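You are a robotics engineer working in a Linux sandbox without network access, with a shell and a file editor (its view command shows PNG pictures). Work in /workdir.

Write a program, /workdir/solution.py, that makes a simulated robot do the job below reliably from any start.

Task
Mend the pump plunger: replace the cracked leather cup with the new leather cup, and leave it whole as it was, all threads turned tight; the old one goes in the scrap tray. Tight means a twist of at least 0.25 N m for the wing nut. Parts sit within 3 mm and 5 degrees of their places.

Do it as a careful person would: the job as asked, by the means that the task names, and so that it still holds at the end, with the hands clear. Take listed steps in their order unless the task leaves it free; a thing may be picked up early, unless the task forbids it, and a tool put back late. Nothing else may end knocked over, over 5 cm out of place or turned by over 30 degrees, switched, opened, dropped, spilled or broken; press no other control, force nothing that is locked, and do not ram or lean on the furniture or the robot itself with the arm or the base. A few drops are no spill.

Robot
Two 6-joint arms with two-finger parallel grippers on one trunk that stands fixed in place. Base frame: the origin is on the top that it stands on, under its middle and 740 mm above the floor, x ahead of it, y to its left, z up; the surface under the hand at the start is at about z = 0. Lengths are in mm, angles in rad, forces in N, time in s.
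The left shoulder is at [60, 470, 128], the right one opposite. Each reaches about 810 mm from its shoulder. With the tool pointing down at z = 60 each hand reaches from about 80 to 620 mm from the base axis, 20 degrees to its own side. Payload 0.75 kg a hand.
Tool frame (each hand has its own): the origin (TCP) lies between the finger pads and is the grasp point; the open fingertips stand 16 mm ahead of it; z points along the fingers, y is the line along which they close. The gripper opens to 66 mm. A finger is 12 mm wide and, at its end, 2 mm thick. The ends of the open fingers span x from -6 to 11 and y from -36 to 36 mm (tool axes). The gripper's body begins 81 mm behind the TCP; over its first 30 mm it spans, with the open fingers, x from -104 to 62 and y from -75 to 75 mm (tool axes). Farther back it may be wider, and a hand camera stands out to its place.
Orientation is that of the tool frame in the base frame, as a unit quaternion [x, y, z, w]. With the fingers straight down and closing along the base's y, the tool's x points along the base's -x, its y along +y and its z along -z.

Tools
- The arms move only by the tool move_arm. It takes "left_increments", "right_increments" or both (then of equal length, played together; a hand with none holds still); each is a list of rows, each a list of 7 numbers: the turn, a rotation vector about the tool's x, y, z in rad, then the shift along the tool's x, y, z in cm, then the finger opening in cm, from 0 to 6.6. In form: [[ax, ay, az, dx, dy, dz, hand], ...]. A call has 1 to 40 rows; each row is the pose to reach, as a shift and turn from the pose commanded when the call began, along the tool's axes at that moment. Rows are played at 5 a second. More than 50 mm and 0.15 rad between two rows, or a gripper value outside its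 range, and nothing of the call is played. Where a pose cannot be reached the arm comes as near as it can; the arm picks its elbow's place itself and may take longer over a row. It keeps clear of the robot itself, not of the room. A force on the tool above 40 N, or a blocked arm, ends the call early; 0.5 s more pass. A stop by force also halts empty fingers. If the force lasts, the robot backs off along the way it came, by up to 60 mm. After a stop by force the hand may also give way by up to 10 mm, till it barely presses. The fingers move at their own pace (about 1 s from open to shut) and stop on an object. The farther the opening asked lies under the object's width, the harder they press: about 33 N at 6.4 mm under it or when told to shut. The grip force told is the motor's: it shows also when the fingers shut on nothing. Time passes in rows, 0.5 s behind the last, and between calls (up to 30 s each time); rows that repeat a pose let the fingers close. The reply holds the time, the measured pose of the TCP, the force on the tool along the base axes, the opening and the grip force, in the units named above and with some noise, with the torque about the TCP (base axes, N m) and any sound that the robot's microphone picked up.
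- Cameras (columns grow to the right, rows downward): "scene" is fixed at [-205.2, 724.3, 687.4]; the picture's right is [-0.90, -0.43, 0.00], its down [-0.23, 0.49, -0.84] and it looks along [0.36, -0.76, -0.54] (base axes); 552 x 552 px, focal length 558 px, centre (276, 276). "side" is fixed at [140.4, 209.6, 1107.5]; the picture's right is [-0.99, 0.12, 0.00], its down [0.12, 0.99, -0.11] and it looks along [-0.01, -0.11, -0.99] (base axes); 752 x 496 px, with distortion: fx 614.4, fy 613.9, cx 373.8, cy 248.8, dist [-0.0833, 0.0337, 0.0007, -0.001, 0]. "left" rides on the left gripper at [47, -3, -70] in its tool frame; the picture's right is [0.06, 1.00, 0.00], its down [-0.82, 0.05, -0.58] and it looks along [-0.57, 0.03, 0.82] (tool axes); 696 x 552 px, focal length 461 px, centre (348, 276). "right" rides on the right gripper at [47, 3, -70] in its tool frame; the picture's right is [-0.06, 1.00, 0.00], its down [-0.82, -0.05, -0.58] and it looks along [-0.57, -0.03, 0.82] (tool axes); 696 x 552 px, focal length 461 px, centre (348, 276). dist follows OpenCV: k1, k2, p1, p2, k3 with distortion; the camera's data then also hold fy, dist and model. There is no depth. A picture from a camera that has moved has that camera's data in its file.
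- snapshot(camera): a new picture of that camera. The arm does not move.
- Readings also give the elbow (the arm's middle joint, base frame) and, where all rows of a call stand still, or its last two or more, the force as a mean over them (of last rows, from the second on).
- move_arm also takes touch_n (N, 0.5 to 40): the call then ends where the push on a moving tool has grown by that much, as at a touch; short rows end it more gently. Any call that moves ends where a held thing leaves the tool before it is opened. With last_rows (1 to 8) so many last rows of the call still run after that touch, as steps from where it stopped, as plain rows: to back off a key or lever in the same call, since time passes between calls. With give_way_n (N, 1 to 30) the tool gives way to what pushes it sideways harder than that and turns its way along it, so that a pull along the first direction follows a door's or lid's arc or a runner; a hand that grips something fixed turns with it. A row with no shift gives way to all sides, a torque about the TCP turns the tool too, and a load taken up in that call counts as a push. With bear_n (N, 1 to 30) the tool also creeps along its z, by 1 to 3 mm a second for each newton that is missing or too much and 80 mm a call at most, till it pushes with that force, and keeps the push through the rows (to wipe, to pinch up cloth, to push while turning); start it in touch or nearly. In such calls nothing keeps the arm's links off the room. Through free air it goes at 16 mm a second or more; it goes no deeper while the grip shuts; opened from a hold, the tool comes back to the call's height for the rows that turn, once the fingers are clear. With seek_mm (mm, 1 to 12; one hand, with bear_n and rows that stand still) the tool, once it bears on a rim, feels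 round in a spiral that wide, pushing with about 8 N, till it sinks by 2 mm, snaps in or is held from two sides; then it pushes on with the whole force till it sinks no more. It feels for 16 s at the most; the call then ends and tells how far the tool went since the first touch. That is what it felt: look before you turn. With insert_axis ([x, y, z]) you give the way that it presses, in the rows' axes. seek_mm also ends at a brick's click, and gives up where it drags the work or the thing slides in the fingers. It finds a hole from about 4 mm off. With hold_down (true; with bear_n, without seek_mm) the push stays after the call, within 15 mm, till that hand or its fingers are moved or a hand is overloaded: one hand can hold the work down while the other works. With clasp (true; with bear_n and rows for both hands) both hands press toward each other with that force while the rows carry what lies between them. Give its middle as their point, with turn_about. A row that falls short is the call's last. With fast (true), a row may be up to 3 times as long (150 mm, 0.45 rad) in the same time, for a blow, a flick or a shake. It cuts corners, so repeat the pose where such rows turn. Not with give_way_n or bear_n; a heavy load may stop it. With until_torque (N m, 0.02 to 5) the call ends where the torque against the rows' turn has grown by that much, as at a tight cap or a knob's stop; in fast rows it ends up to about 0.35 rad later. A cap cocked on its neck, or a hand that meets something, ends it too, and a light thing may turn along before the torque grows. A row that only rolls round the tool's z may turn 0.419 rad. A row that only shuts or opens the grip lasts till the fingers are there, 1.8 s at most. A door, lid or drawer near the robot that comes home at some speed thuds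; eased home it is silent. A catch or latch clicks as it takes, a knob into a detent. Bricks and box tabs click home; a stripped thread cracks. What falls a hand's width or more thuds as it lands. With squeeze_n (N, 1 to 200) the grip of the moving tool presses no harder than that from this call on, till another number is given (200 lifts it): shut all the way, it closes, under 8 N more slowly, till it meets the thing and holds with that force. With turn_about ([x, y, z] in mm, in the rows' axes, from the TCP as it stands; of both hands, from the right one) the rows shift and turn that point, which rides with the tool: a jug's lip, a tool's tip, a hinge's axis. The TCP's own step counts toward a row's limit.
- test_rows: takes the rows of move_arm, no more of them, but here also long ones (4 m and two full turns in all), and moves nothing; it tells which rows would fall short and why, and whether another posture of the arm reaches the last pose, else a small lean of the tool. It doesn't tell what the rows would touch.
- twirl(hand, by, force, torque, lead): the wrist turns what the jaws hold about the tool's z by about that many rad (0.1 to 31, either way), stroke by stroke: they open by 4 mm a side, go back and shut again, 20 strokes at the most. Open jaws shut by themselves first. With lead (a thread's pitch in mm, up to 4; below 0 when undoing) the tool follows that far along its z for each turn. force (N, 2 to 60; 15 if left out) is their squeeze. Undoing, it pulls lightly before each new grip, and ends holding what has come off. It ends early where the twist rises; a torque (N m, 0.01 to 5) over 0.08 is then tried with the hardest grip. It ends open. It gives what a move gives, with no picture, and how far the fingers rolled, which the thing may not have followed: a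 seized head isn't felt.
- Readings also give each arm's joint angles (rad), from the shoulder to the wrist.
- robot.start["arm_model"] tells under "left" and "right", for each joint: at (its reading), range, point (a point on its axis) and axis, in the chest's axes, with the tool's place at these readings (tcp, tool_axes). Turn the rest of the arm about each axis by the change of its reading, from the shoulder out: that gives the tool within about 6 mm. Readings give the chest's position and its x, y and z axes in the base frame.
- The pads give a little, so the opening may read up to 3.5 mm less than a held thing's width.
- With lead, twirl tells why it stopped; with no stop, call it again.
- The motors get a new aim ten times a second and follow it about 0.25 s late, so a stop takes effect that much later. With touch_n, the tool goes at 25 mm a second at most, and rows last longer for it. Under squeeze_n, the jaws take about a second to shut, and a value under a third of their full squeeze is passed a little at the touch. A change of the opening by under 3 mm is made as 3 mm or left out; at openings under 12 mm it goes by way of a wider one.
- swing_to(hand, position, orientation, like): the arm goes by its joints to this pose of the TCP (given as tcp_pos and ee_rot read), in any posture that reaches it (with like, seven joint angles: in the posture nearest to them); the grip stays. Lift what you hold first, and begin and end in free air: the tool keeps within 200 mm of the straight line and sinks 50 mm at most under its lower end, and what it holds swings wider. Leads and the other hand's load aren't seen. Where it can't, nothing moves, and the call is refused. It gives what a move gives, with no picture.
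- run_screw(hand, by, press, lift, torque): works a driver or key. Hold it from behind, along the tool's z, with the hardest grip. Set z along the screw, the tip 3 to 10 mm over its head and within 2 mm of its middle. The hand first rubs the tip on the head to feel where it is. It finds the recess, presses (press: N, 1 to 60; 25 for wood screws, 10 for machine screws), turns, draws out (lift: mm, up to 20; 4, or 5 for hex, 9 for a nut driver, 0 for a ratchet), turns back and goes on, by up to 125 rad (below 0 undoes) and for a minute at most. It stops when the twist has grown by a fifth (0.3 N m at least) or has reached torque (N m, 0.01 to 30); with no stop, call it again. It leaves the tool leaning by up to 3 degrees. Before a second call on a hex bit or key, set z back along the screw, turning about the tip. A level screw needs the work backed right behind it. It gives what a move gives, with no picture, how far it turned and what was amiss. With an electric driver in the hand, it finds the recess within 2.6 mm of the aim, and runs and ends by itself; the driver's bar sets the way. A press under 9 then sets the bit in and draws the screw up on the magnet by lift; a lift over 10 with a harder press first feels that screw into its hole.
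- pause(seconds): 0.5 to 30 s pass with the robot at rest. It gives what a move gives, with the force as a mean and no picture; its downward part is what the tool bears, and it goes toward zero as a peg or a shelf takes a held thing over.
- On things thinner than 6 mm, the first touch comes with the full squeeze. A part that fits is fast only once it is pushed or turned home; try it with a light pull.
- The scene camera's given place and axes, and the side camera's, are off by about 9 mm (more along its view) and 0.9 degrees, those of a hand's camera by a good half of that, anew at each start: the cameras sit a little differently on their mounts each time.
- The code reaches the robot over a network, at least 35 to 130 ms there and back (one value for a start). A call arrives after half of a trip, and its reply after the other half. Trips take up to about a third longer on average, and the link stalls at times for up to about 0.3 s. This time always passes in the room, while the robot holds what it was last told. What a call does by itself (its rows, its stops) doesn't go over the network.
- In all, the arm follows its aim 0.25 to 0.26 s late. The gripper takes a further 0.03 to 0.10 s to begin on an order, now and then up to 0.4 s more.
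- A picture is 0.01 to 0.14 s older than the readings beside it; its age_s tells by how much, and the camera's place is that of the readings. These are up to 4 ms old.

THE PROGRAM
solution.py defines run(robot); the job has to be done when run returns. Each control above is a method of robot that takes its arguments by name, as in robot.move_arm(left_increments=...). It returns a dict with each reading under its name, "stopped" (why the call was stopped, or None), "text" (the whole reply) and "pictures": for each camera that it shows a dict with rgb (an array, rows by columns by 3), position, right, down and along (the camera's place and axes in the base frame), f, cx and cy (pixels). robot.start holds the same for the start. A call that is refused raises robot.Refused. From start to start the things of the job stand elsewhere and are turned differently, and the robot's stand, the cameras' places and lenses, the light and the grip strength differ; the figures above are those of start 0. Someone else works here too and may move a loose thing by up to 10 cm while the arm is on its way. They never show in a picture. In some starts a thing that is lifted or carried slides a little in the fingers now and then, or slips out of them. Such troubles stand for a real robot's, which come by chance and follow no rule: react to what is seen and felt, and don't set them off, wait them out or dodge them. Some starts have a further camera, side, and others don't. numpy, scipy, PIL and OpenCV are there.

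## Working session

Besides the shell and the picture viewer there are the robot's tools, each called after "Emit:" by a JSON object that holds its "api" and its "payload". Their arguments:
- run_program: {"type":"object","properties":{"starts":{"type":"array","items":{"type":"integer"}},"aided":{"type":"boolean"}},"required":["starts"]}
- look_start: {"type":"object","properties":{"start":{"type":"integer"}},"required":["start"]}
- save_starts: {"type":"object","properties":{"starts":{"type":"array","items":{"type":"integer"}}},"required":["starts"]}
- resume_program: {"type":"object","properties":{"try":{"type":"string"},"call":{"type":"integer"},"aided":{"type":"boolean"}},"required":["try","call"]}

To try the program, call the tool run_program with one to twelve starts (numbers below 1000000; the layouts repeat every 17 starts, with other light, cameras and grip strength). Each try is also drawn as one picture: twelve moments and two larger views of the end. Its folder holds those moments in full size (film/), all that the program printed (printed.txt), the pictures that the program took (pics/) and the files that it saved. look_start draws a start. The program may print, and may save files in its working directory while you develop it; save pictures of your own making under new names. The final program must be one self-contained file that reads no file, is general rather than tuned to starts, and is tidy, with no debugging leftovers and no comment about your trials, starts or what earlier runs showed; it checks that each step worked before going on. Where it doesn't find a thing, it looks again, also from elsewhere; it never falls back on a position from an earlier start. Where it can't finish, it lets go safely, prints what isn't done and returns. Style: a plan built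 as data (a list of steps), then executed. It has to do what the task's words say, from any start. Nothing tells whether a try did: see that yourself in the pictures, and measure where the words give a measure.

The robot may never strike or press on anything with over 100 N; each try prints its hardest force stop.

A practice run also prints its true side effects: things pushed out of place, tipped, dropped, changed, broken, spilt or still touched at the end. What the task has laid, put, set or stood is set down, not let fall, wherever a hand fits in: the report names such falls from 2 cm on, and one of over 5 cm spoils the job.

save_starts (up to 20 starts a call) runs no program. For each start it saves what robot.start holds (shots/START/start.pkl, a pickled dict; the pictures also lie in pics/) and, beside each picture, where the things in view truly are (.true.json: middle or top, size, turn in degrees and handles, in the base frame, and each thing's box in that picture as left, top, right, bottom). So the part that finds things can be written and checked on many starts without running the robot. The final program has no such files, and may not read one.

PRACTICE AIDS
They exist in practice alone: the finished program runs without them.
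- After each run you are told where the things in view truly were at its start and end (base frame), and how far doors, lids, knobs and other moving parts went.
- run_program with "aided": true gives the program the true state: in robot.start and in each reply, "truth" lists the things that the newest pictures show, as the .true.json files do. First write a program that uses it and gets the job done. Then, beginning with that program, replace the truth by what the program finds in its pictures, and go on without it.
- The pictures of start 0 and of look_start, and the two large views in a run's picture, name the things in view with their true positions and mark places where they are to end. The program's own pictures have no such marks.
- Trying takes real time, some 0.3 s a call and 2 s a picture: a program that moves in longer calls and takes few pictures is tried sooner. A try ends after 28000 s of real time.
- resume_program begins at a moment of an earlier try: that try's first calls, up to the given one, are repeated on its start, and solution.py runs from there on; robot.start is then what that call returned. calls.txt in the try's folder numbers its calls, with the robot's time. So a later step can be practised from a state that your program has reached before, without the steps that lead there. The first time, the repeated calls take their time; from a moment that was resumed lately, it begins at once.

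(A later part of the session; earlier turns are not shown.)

View /workdir/v/scenes0.png

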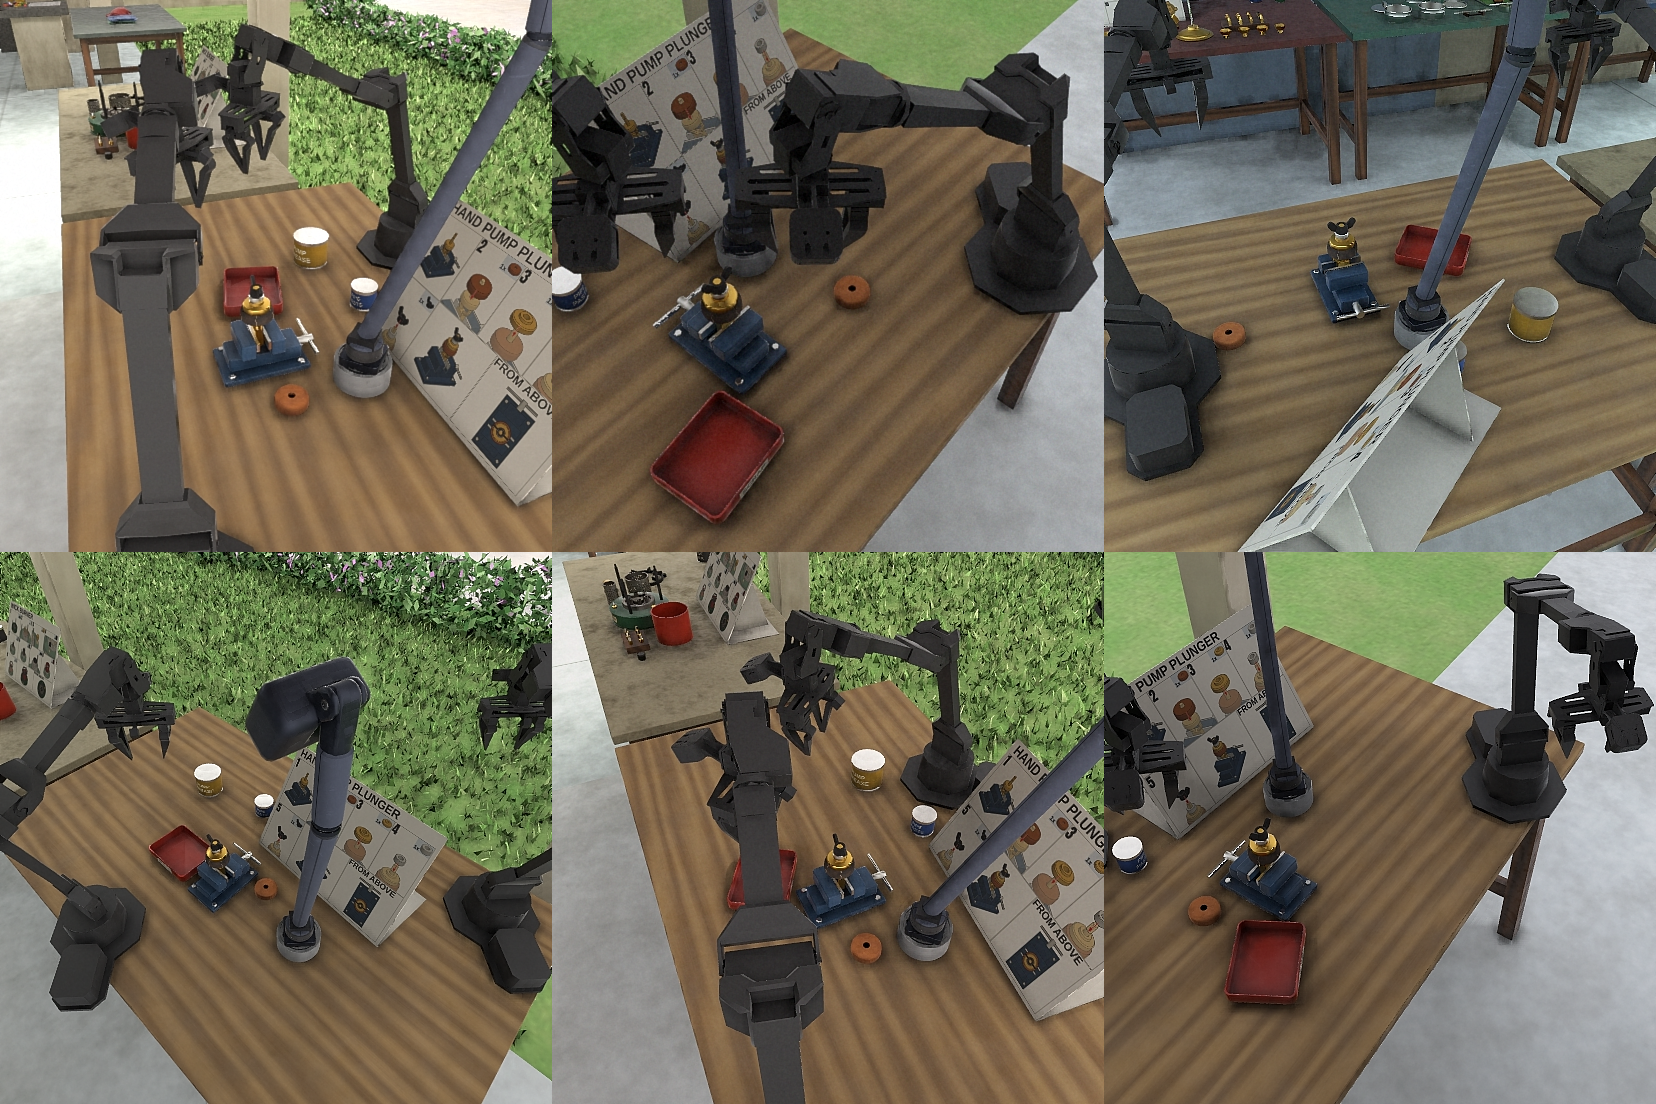

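View /workdir/v/scenes1.png

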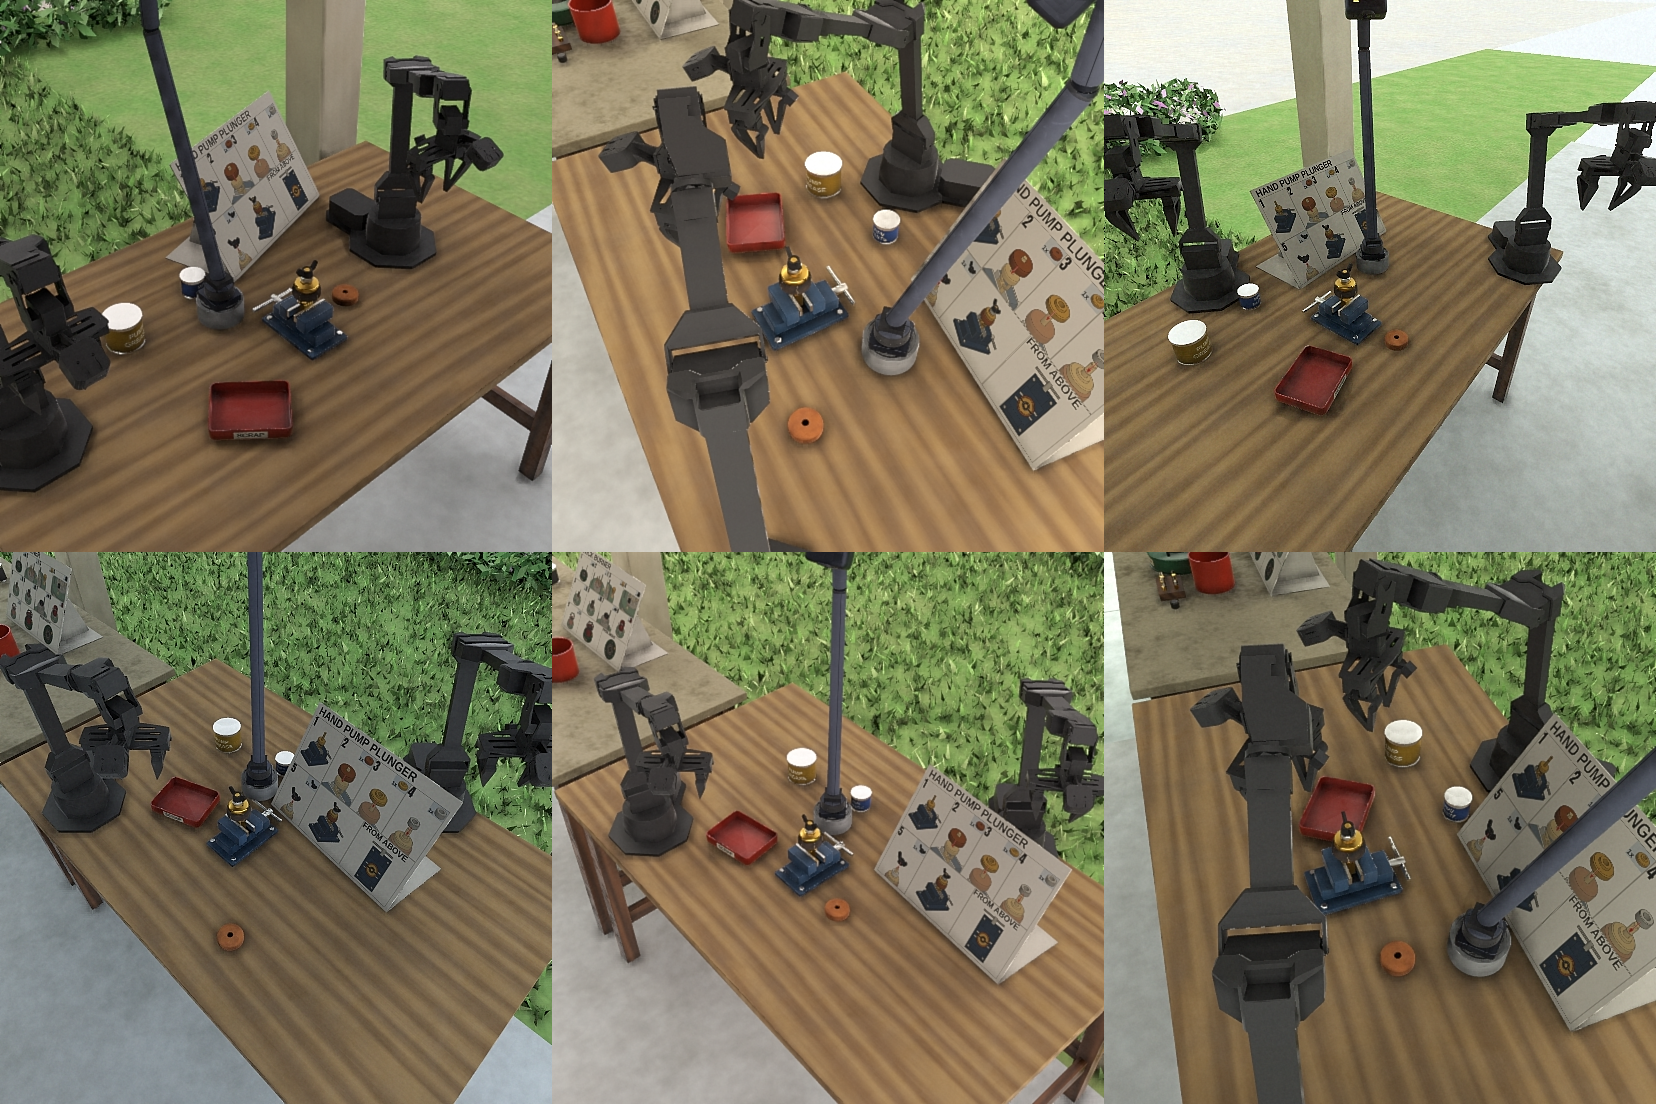

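View /workdir/v/scenes2.png

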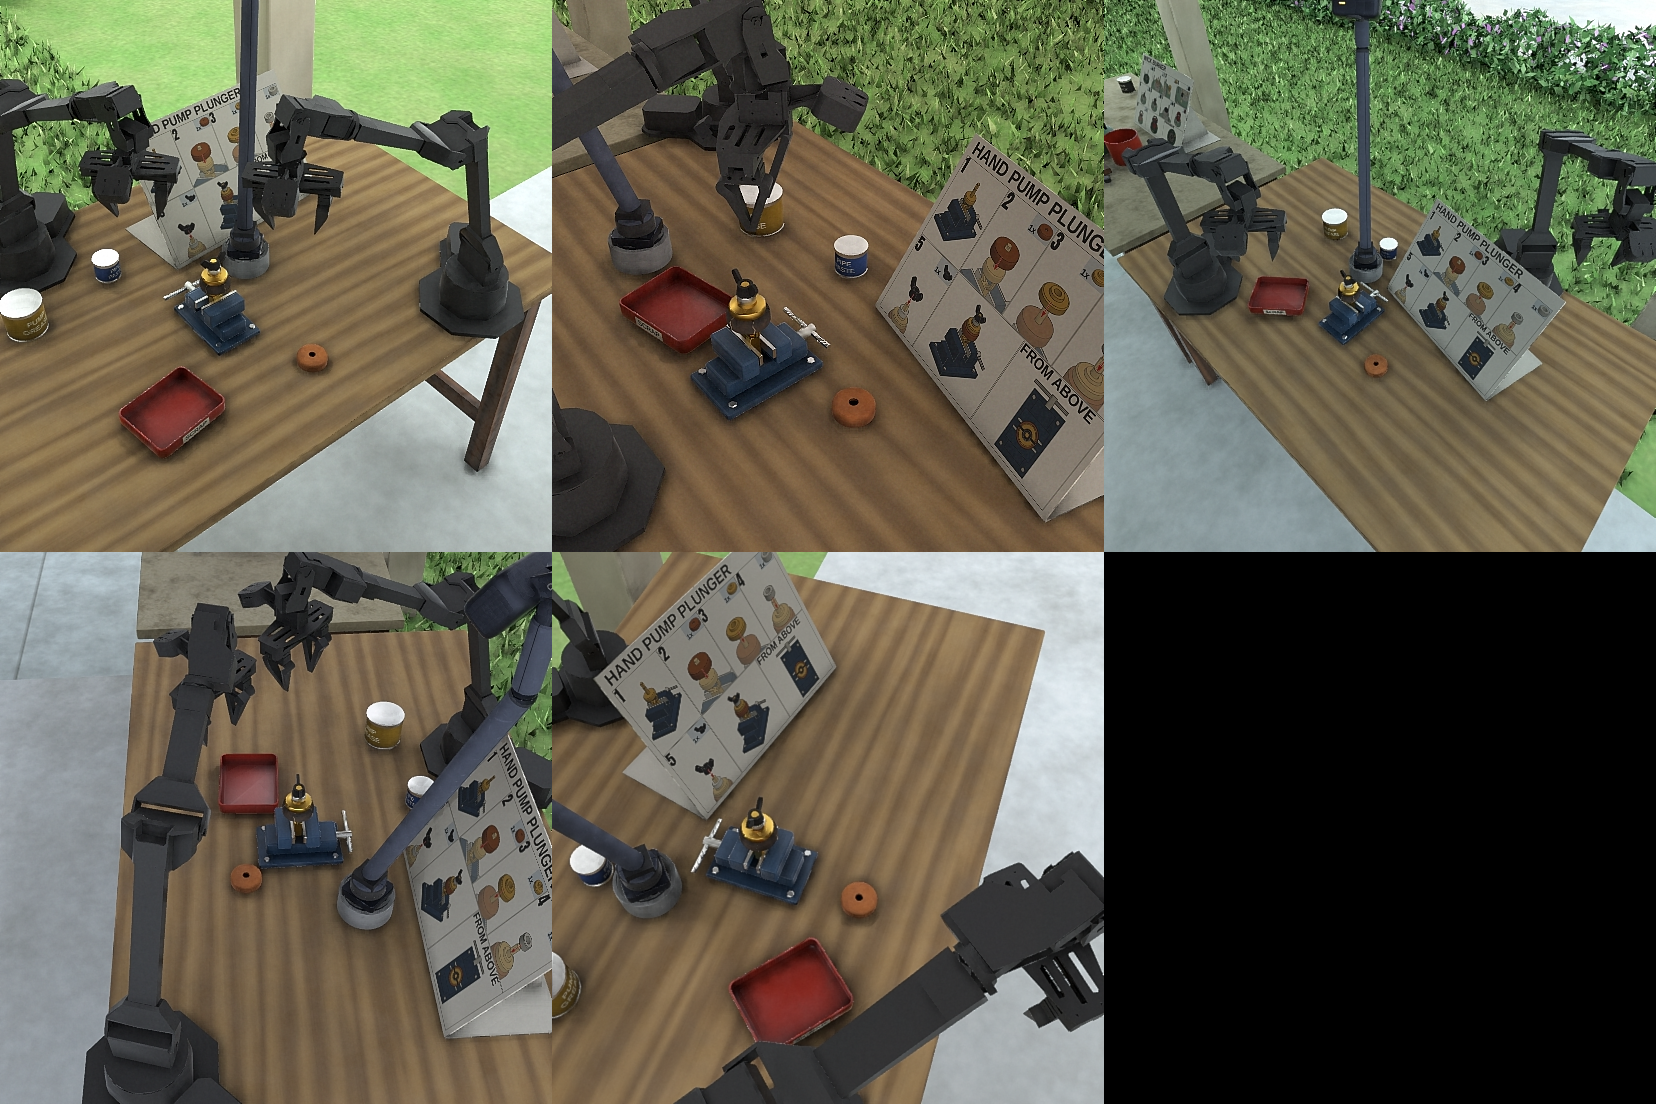

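```bash
cd /workdir; mkdir -p dev; cat > dev/base.py <<'E'
import numpy as np, time, pickle
from scipy.spatial.transform import Rotation as Rot
np.set_printoptions(precision=2, suppress=True, linewidth=200)

def down_R(yaw):
    """tool z down, tool x along heading yaw (base)"""
    c,s=np.cos(yaw),np.sin(yaw)
    return np.array([[c,s,0],[s,-c,0],[0,0,-1.]])

class Arm:
    def __init__(s, robot, side):
        s.robot=robot; s.side=side; s.take(robot.start); s.grip=s.r[side+'_opening']
    def take(s,r):
        s.r=r
        s.p=np.array(r[s.side+'_tcp_pos'],float); s.R=Rot.from_quat(r[s.side+'_ee_rot']).as_matrix()
        return r
    def rows(s,p,R,grip=None,step=25.,turn=0.12,hold=0):
        if grip is not None: s.grip=grip
        d=s.R.T@(np.array(p)-s.p); w=Rot.from_matrix(s.R.T@R).as_rotvec()
        n=int(max(1,np.ceil(np.linalg.norm(d)/step),np.ceil(np.linalg.norm(w)/turn)))
        rows=[[*(w*k/n),*(d*k/n/10),s.grip/10] for k in range(1,n+1)]
        rows+= [rows[-1]]*hold
        return [[float(x) for x in r] for r in rows]
    def go(s,p,R,grip=None,step=25.,turn=0.12,hold=0,**kw):
        rows=s.rows(p,R,grip,step,turn,hold)
        t=time.time()
        r=s.take(s.robot.move_arm(**{s.side+'_increments':rows},**kw))
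        print('go',np.array(p),'->',s.p,'rot err',np.degrees(Rot.from_matrix(s.R@R.T).as_rotvec()),'F',r[s.side+'_ft_force'],'M',r[s.side+'_moment'],'open',r[s.side+'_opening'],r[s.side+'_grasp_force'],'q',r[s.side+'_joint angles'],'stop',r['stopped'],'t',r['clock'],'pics',list(r.get('pictures',{})),'wall %.1f'%(time.time()-t))
        return r
E
cat > dev/e1.py <<'E'
def run(robot):
    print([a for a in dir(robot) if not a.startswith('__')])
    print(robot.start.keys())
    th={t['name']:t for t in robot.start['truth']}
    c=np.array(th['wing nut']['centre'])
    R=Arm(robot,'right'); L=Arm(robot,'left')
    r=R.go([300,-400,325],R.R)
    print(r['text'])
    L.take(r)
    r=L.go([c[0]+40,c[1],260],down_R(np.pi))
    print(r['text'])
    r=robot.snapshot(camera='left'); print(r['text']); print(r.keys())
    r=L.go([c[0]+20,c[1],215],down_R(np.pi))
    r=robot.snapshot(camera='left')
    r=L.go([c[0],c[1],205],down_R(np.pi))
    r=robot.snapshot(camera='left')
    r=L.go([c[0],c[1],205],down_R(np.pi*.75))
    r=robot.snapshot(camera='left')
    r=L.go([c[0],c[1],205],down_R(np.pi*.5))
    r=robot.snapshot(camera='left')
    r=L.go([c[0],c[1]+45,205],down_R(np.pi*.5))
    r=robot.snapshot(camera='left')
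    r=L.go([c[0],c[1]+70,150],down_R(np.pi*.5))
    r=robot.snapshot(camera='left')
    r=L.go([c[0],c[1]+70,150],down_R(np.pi*.5),grip=0,hold=5)
    r=robot.snapshot(camera='left')
    r=L.go([c[0],c[1]+70,250],down_R(np.pi*.5),grip=66)
    print(robot.test_rows(left_increments=[[0,0,0,0,0,-5,6.6]])['text'])
E
cat dev/base.py dev/e1.py > solution.py
```

```text
(no output)
```

Emit:
{"api": "run_program", "payload": {"starts": [0], "aided": true}}

```text
start 0: the program ran to its end; ended at 17 s after 19 calls; force stops 0; side effects: none; picture: runs/002_start0/film.png
truly, at the start (base frame, mm): new leather cup middle [84.0, 110.0, 9.0], turned 133.0 degrees; follower plate middle [184.0, 42.0, 130.0], turned 135.0 degrees; spacer collar middle [184.0, 42.0, 144.0], turned 135.0 degrees; wing nut middle [184.0, 42.0, 163.0], turned 135.0 degrees; cracked leather cup middle [184.0, 42.0, 113.0], turned 135.0 degrees; scrap top [294.0, -137.0, 4.0], turned 121.0 degrees; scrap tray middle [294.0, -137.0, 14.0], turned 121.0 degrees; pump grease tin middle [240.0, -325.0, 35.0], turned 155.0 degrees; pipe paste tin middle [71.0, -212.0, 25.0], turned 155.0 degrees
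truly, at the end (base frame, mm): new leather cup middle [84.0, 110.0, 9.0], turned 133.0 degrees; follower plate middle [184.0, 42.0, 130.0], turned 135.0 degrees; spacer collar middle [184.0, 42.0, 144.0], turned 135.0 degrees; wing nut middle [184.0, 42.0, 163.0], turned 135.0 degrees; cracked leather cup middle [184.0, 42.0, 113.0], turned 135.0 degrees; scrap top [294.0, -137.0, 4.0], turned 121.0 degrees; pump grease tin middle [240.0, -325.0, 35.0], turned 155.0 degrees; scrap tray middle [294.0, -137.0, 14.0], turned 121.0 degrees; pipe paste tin middle [71.0, -212.0, 25.0], turned 155.0 degrees; leaflet middle [-187.0, -62.0, 133.0], turned 138.0 degrees
t_tcp_pos: [222.9, 41.8, 264.5]
left_ee_rot: [0.0, 1.0, -0.005, 0.004]
left_ft_force: [0.6, -0.9, 1.9]
left_moment: [0.11, 0.09, -0.02]
left_opening: 66.0
left_grasp_force: 0.1
left_joint angles: [1.208, 0.38, 0.0, 0.923, -0.002, 1.827, 1.208]
left_elbow: [118.9, 314.0, 385.2]
right_tcp_pos: [301.1, -401.1, 324.3]
right_ee_rot: [-0.002, 1.0, 0.001, -0.004]
right_ft_force: [3.3, 2.0, 3.1]
right_moment: [0.05, -0.14, -0.01]
right_opening: 66.0
right_grasp_force: 0.0
right_joint angles: [0.276, -0.305, 0.0, 1.564, 0.003, 1.89, 0.272]
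right_elbow: [27.9, -479.0, 431.9]
left joints allow a turn about the tool's z of: [4.189, -1.745]
chest position: [0.1, -0.1, 127.9]
chest axes: [[1.0, 0.0, 0.0], [0.0, 1.0, 0.0], [0.0, 0.0, 1.0]]
taken
dict_keys(['stopped', 'text', 'taken', 'truth', 'pictures'])
go [204.  42. 215.] -> [206.8  40.5 205.6] rot err [1.26 0.34 0.  ] F [3.7, -9.9, 2.5] M [0.13, 0.04, -0.01] open 66.0 0.0 q [1.243, 0.349, 0.0, 1.169, -0.002, 1.646, 1.241] stop None t 5.8 pics [] wall 1.5
go [184.  42. 205.] -> [182.7  41.8 205.7] rot err [ 0.23 -0.11 -0.23] F [2.2, -10.2, 3.6] M [0.16, -0.03, -0.05] open 66.0 0.0 q [1.293, 0.302, 0.0, 1.239, -0.002, 1.604, 1.288] stop None t 6.6 pics [] wall 0.9
go [184.  42. 205.] -> [183.8  41.8 202.4] rot err [-0.21  0.09  0.69] F [2.8, -9.7, 3.0] M [0.1, 0.12, 0.0] open 66.0 0.1 q [1.288, 0.298, 0.0, 1.257, 0.002, 1.585, 0.515] stop None t 8.6 pics [] wall 2.0
go [184.  42. 205.] -> [183.3  44.  203.1] rot err [ 0.32  0.16 -0.4 ] F [-0.1, -1.3, -2.5] M [-0.17, -0.11, 0.0] open 66.0 0.2 q [1.288, 0.298, 0.0, 1.255, 0.002, 1.595, -0.29] stop None t 10.6 pics [] wall 2.1
go [184.  87. 205.] -> [184.9  84.9 207.5] rot err [-0.41 -0.24 -0.16] F [2.4, -7.7, 1.6] M [0.11, 0.0, 0.02] open 66.0 0.0 q [1.258, 0.148, 0.0, 1.452, -0.003, 1.534, -0.314] stop None t 11.8 pics [] wall 1.3
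go [184. 112. 150.] -> [184.  113.2 152.6] rot err [-0.08  0.24  0.16] F [2.2, -5.7, 1.4] M [0.11, 0.04, 0.01] open 66.0 0.0 q [1.234, 0.089, 0.0, 1.714, 0.003, 1.339, -0.335] stop None t 13.2 pics [] wall 1.5
go [184. 112. 150.] -> [184.3 112.3 151.6] rot err [-0.32 -0.16  0.32] F [1.8, -4.9, 1.7] M [0.15, 0.12, 0.0] open 0.0 25.8 q [1.236, 0.089, 0.0, 1.719, -0.002, 1.328, -0.33] stop None t 15.1 pics [] wall 1.8
go [184. 112. 250.] -> [183.2 112.4 245.7] rot err [ 0.49  0.16 -0.4 ] F [-0.6, 0.2, -3.7] M [-0.09, -0.11, 0.0] open 65.9 0.1 q [1.239, 0.072, 0.0, 1.422, 0.0, 1.656, -0.339] stop None t 16.5 pics [] wall 1.6
every row is in reach
```

```bash
cd /workdir; ls -R runs/002_start0 | head -60; head -c 2500 runs/002_start0/printed.txt; cat runs/002_start0/calls.txt | cut -c1-200
```

```text
runs/002_start0:
calls.txt
film
film.png
pics
printed.txt
solution.py

runs/002_start0/film:
00_0s.png
01_0s.png
02_6s.png
03_6s.png
04_6s.png
05_6s.png
06_12s.png
07_12s.png
08_12s.png
09_12s.png
10_17s.png
11_17s.png

runs/002_start0/pics:
000_left.json
000_left.png
000_right.json
000_right.png
000_scene.json
000_scene.png
000_side.json
000_side.png
003_left.json
003_left.png
006_left.json
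006_left.png
008_left.json
008_left.png
010_left.json
010_left.png
012_left.json
012_left.png
015_left.json
015_left.png
017_left.json
017_left.png
019_left.json
019_left.png
['Refused', '_answer', '_n', 'start']
dict_keys(['stopped', 'text', 'clock', 'left_tcp_pos', 'left_ee_rot', 'left_ft_force', 'left_moment', 'left_opening', 'left_grasp_force', 'left_joint angles', 'left_elbow', 'right_tcp_pos', 'right_ee_rot', 'right_ft_force', 'right_moment', 'right_opening', 'right_grasp_force', 'right_joint angles', 'right_elbow', 'chest position', 'chest axes', 'truth', 'pictures', 'arm_model'])
go [ 300 -400  325] -> [ 301.6 -400.7  324.6] rot err [ 0.8  0.  -0. ] F [4.7, 1.8, 3.1] M [0.11, -0.16, -0.04] open 66.0 0.1 q [0.278, -0.304, 0.0, 1.562, 0.003, 1.89, 0.274] stop None t 3.0 pics [] wall 3.2
clock: 3.0
left_tcp_pos: [267.4, 109.5, 325.2]
left_ee_rot: [0.002, 1.0, 0.007, -0.003]
left_ft_force: [-1.7, 0.8, -1.2]
left_moment: [-0.07, -0.08, 0.01]
left_opening: 66.0
left_grasp_force: 0.0
left_joint angles: [1.051, 0.311, 0.0, 0.815, -0.002, 2.032, 1.045]
left_elbow: [133.9, 340.9, 396.0]
right_tcp_pos: [301.6, -400.7, 324.6]
right_ee_rot: [-0.002, 1.0, 0.001, -0.003]
right_ft_force: [4.7, 1.8, 3.1]
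right_moment: [0.11, -0.16, -0.04]
right_opening: 66.0
right_grasp_force: 0.1
right_joint angles: [0.278, -0.304, 0.0, 1.562, 0.003, 1.89, 0.274]
right_elbow: [27.9, -479.0, 431.9]
right joints allow a turn about the tool's z of: [2.793, -3.316]
chest position: [0.1, -0.1, 127.9]
chest axes: [[1.0, 0.0, 0.0], [0.0, 1.0, 0.0], [0.0, 0.0, 1.0]]
go [224.  42. 260.] -> [222.9  41.8 264.5] rot err [-0.57 -0.46  0.  ] F [0.6, -0.9, 1.9] M [0.11, 0.09, -0.02] open 66.0 0.1 q [1.208, 0.38, 0.0, 0.923, -0.002, 1.827, 1.208] stop None t 4.6 pics [] wall 1.9
clock: 4.6
left_tcp_pos: [222.9, 41.8, 264.5]
left_ee_rot: [0.0, 1.0, -0.005, 0.004]
left_ft_force: [0.6, -0.9, 1.9]
left_moment: [0.11, 0.09, -0.02]
left_opening: 66.0
left_grasp_force: 0.1
left_joint angles: [1.208, 0.38, 0.0, 0.923, -0.002, 1.827, 1.208]
left_elbow: [118.9, 314.0, 385.2]
right_tcp_pos: [301.1, -401.1, 324.3]
right_ee_rot: [-0.002, 1.0, 0.001, -0.004]
right_ft_force: [3.3, 2.0, 3.1]
right_moment: [0.05, -0.14, -0.01]
right_opening: 66.0
right_grasp_force: 0.0
right_joint angles: [0.276, -0.305, 0.0, 1.564, 0.003, 1.89, 0.272]
right_elbow: [27.9, -479.0, 431.9]
left joints allow a turn about the tool's z of: [4.189, -1.745]
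chest position: [0.1, -0.1, 127.9]
chest axes: [[1.0, 0.0, 0.0], [0.0, 1.0, 0.0], [0.0, 0.0, 1.0]]
taken
dict_keys(['stopped', 'text', 'taken', 'truth', 'pictures'])
go [204.  42. 215.] -> [206.8  40.5 205.6] rot err [1.26 0.34 0.  ] F [3.7, -9.9, 2.5] M [1 3.0 s move_arm
2 4.6 s move_arm
3 4.6 s snapshot
4 5.8 s move_arm
5 5.8 s snapshot
6 6.6 s move_arm
7 6.6 s snapshot
8 8.6 s move_arm
9 8.7 s snapshot
10 10.6 s move_arm
11 10.7 s snapshot
12 11.8 s move_arm
13 11.9 s snapshot
14 13.2 s move_arm
15 13.3 s snapshot
16 15.1 s move_arm
17 15.1 s snapshot
18 16.5 s move_arm
19 16.5 s test_rows
```

```bash
cd /workdir; cat > dev/mont.py <<'E'
import sys
from PIL import Image, ImageDraw
def mont(files,out,cols=3,scale=1.0,crop=None):
    ims=[]
    for f in files:
        im=Image.open(f).convert('RGB')
        if crop: im=im.crop(crop)
        im=im.resize((int(im.width*scale),int(im.height*scale)),Image.LANCZOS)
        ImageDraw.Draw(im).text((3,3),'/'.join(f.split('/')[-3:]).replace('/pics',''),fill=(255,255,0))
        ims.append(im)
    w=max(i.width for i in ims);h=max(i.height for i in ims)
    rows=(len(ims)+cols-1)//cols
    W=Image.new('RGB',(w*cols,h*rows))
    for j,im in enumerate(ims): W.paste(im,(w*(j%cols),h*(j//cols)))
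    W.save(out)
if __name__=='__main__':
    out,cols,scale=sys.argv[1],int(sys.argv[2]),float(sys.argv[3])
    a=sys.argv[4:];crop=None
    if a[0].startswith('crop='): crop=tuple(map(int,a[0][5:].split(',')));a=a[1:]
    mont(a,out,cols,scale,crop)
E
python3 dev/mont.py v/a.png 2 1 runs/002_start0/pics/0{03,06,08,12,15,17}_left.png
```

```text
(no output)
```

View /workdir/v/a.png

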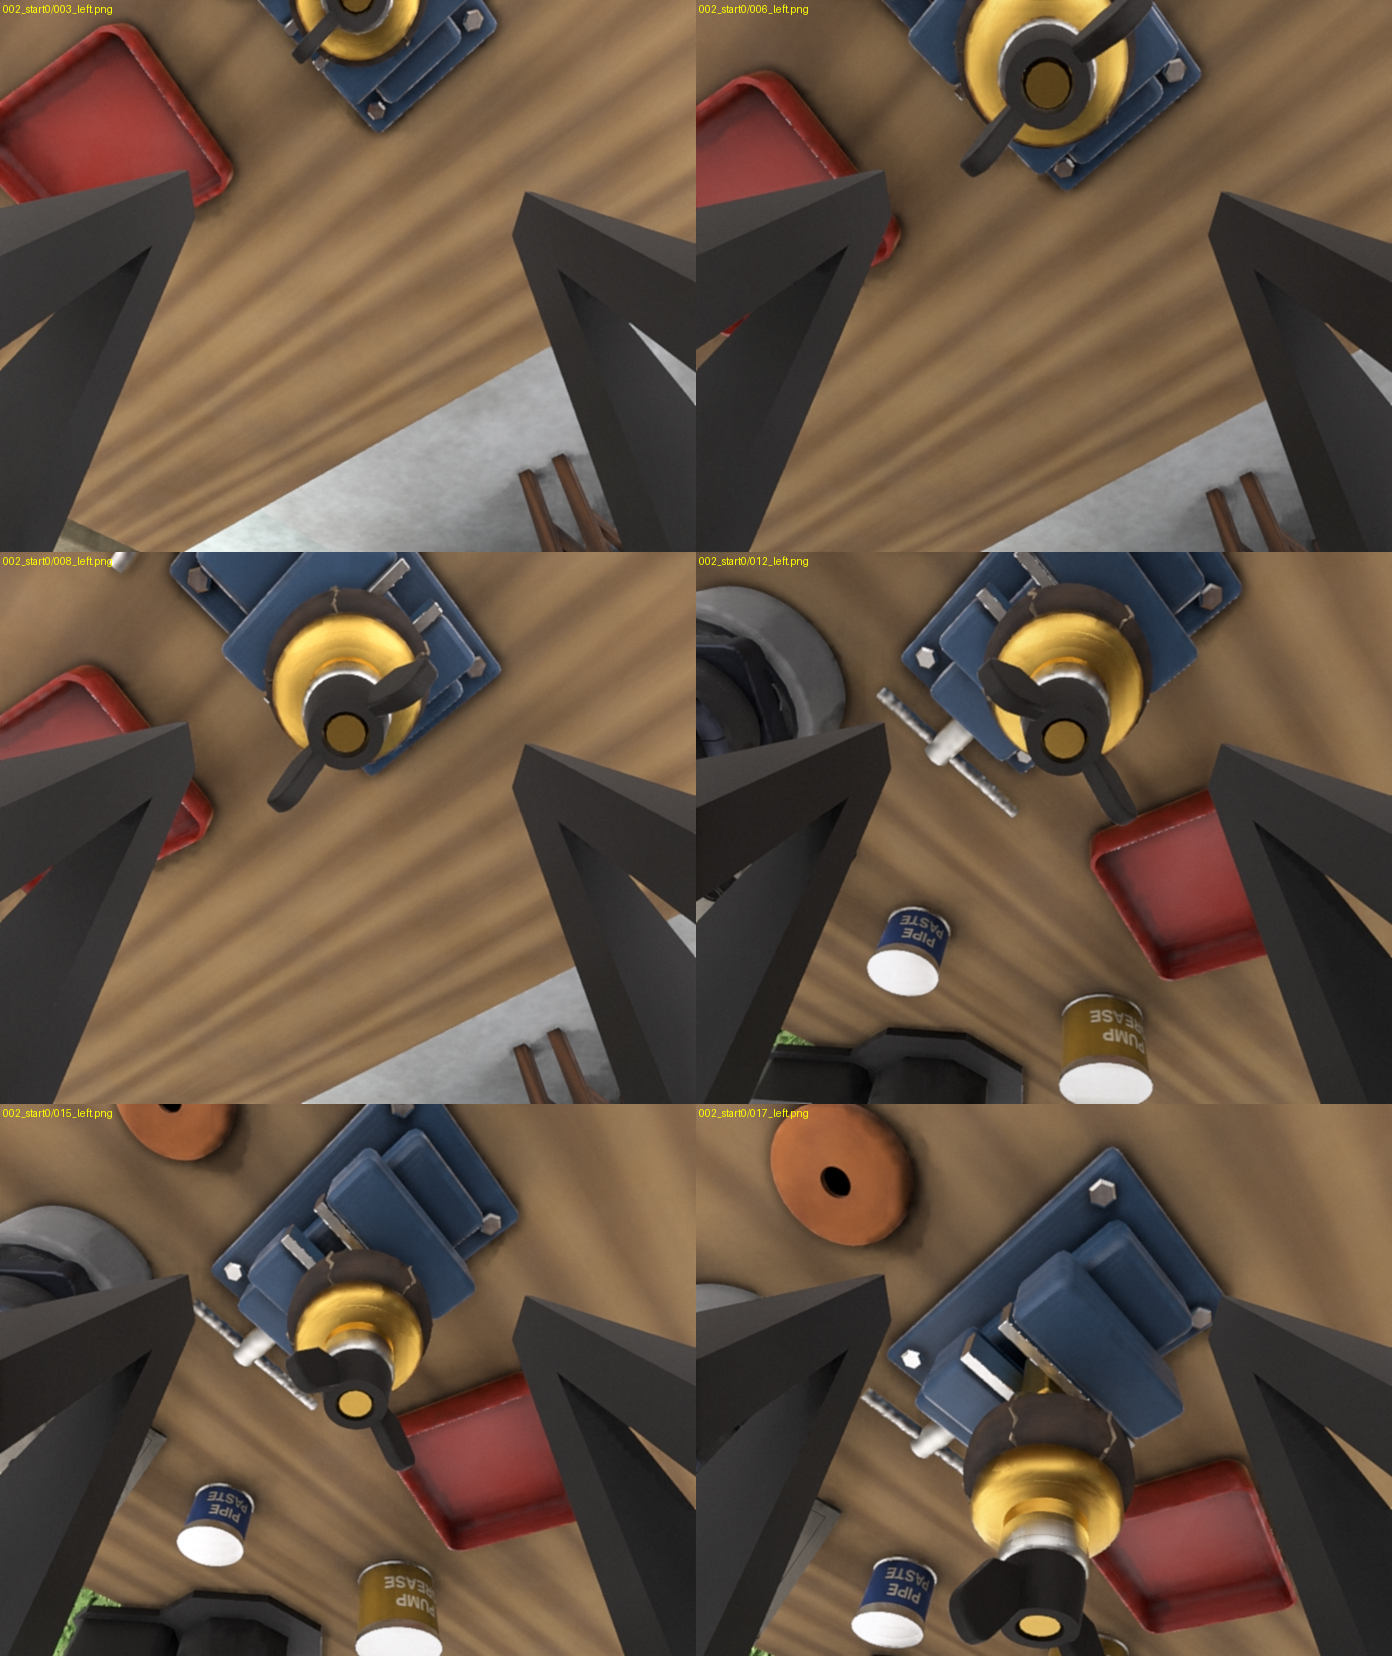

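```bash
cd /workdir; python3 -c "
from PIL import Image
a=Image.open('runs/002_start0/pics/017_left.png').crop((200,230,500,552)).rotate(180).resize((750,805),Image.LANCZOS)
b=Image.open('runs/002_start0/pics/019_left.png').rotate(180)
W=Image.new('RGB',(750+696,805));W.paste(a,(0,0));W.paste(b,(750,0));W.save('v/a.png')"; cat runs/002_start0/pics/017_left.json
```

```text
{"position": [180.9, 161.3, 222.0], "right": [0.998, 0.0633, -0.0027], "down": [0.0534, -0.8167, 0.5745], "along": [0.0341, -0.5735, -0.8184], "f": 461.4, "cx": 348.0, "cy": 276.0, "age_s": 0.03}
```

View /workdir/v/a.png

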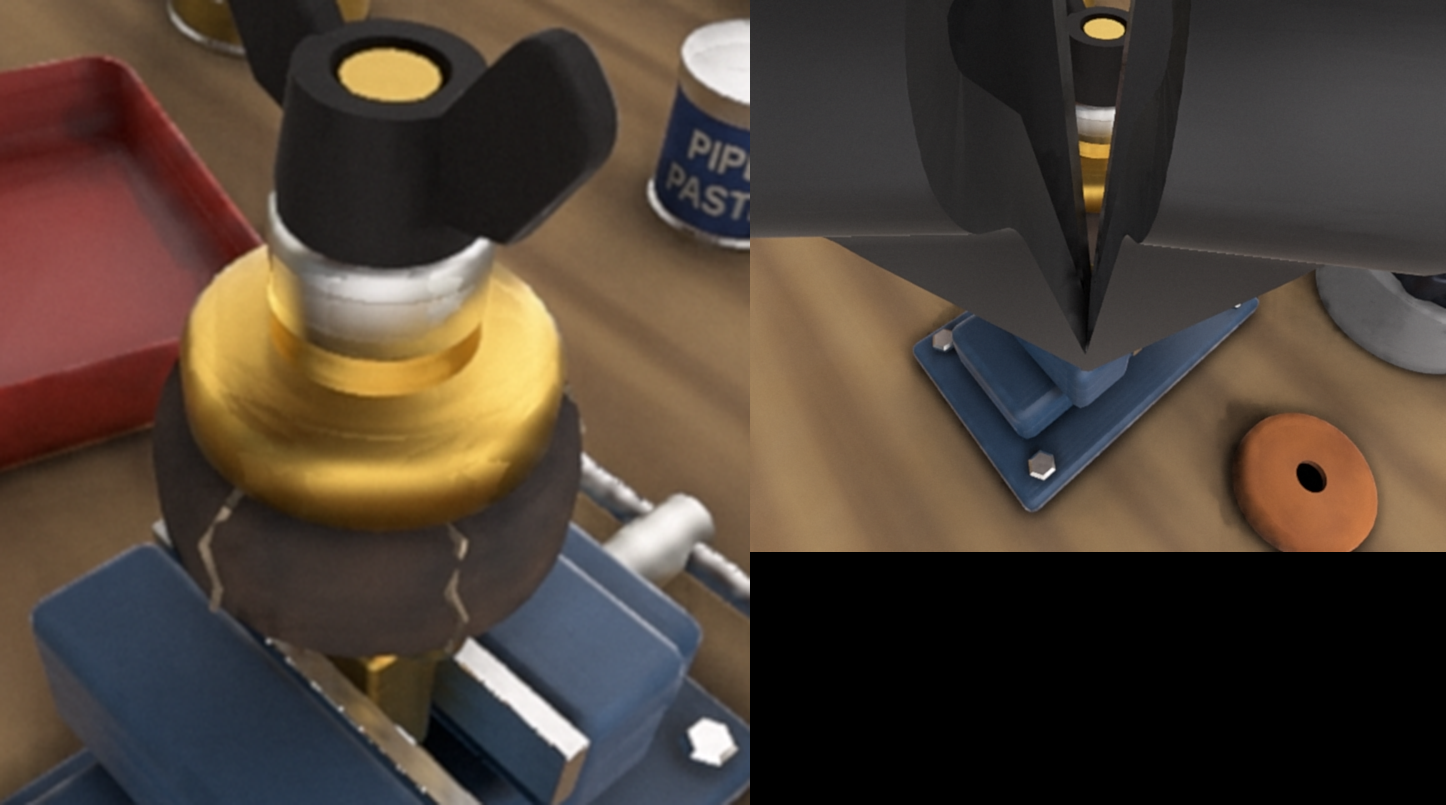

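```bash
cd /workdir; df -h . | tail -1; cat >> dev/base.py <<'E'

LOG=[]
def snap(robot,arm,tag=''):
    r=robot.snapshot(camera=arm.side); p=r['pictures'][arm.side]
    LOG.append(dict(tag=tag,side=arm.side,pic=p,read={k:v for k,v in arm.r.items() if k not in('pictures','text','arm_model')},truth=r.get('truth')))
    return p
def save(robot):
    pickle.dump(dict(log=LOG,start=robot.start),open('log.pkl','wb'))
E
cat > dev/e2.py <<'E'
def run(robot):
    th={t['name']:t for t in robot.start['truth']}
    c=np.array(th['wing nut']['centre'])
    side='left' if c[1]>0 else 'right'; sg=1 if side=='left' else -1
    O=Arm(robot,'right' if sg>0 else 'left'); A=Arm(robot,side)
    r=O.go([300,-430*sg,325],O.R); A.take(r)
    def at(yaw,back,z,tag='',lat=0):
        R=down_R(np.pi-sg*np.radians(yaw))
        p=np.array([c[0],c[1],z])+R[:,0]*back+R[:,1]*lat
        A.go(p,R,hold=1); snap(robot,A,tag)
    for yaw in (0,45,90,135):
        at(yaw,70,260); at(yaw,30,230); at(yaw,0,205); at(yaw,50,205); at(yaw,85,170); at(yaw,85,215)
    at(135,0,205)
    for yaw in (90,45,0,-45): at(yaw,0,205,'roll')
    at(0,0,205)
    for d in ([10,0,0],[-10,0,0],[0,10,0],[0,-10,0],[0,0,10],[0,0,-8]):
        R=down_R(np.pi)
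        A.go(np.array([c[0],c[1],205])+d,R,hold=1); at(0,0,205,'back')
    for g in (50,35,24,12,0,66):
        A.go(A.p,A.R,grip=g,hold=4); snap(robot,A,'grip')
    # small steps
    for ax in range(3):
        for st in (.1,.1,.1,.1,.1,-.1,-.1,-.1,-.1,-.1):
            row=[0,0,0,0,0,0,6.6]; row[3+ax]=st
            r=A.take(robot.move_arm(**{side+'_increments':[row]}))
            print('step',ax,st,A.p,r[side+'_ft_force'],r[side+'_joint angles'])
    save(robot)
E
cat dev/base.py dev/e2.py > solution.py
```

```text
/dev/vda        252G  1.5G   80G   2% /
```

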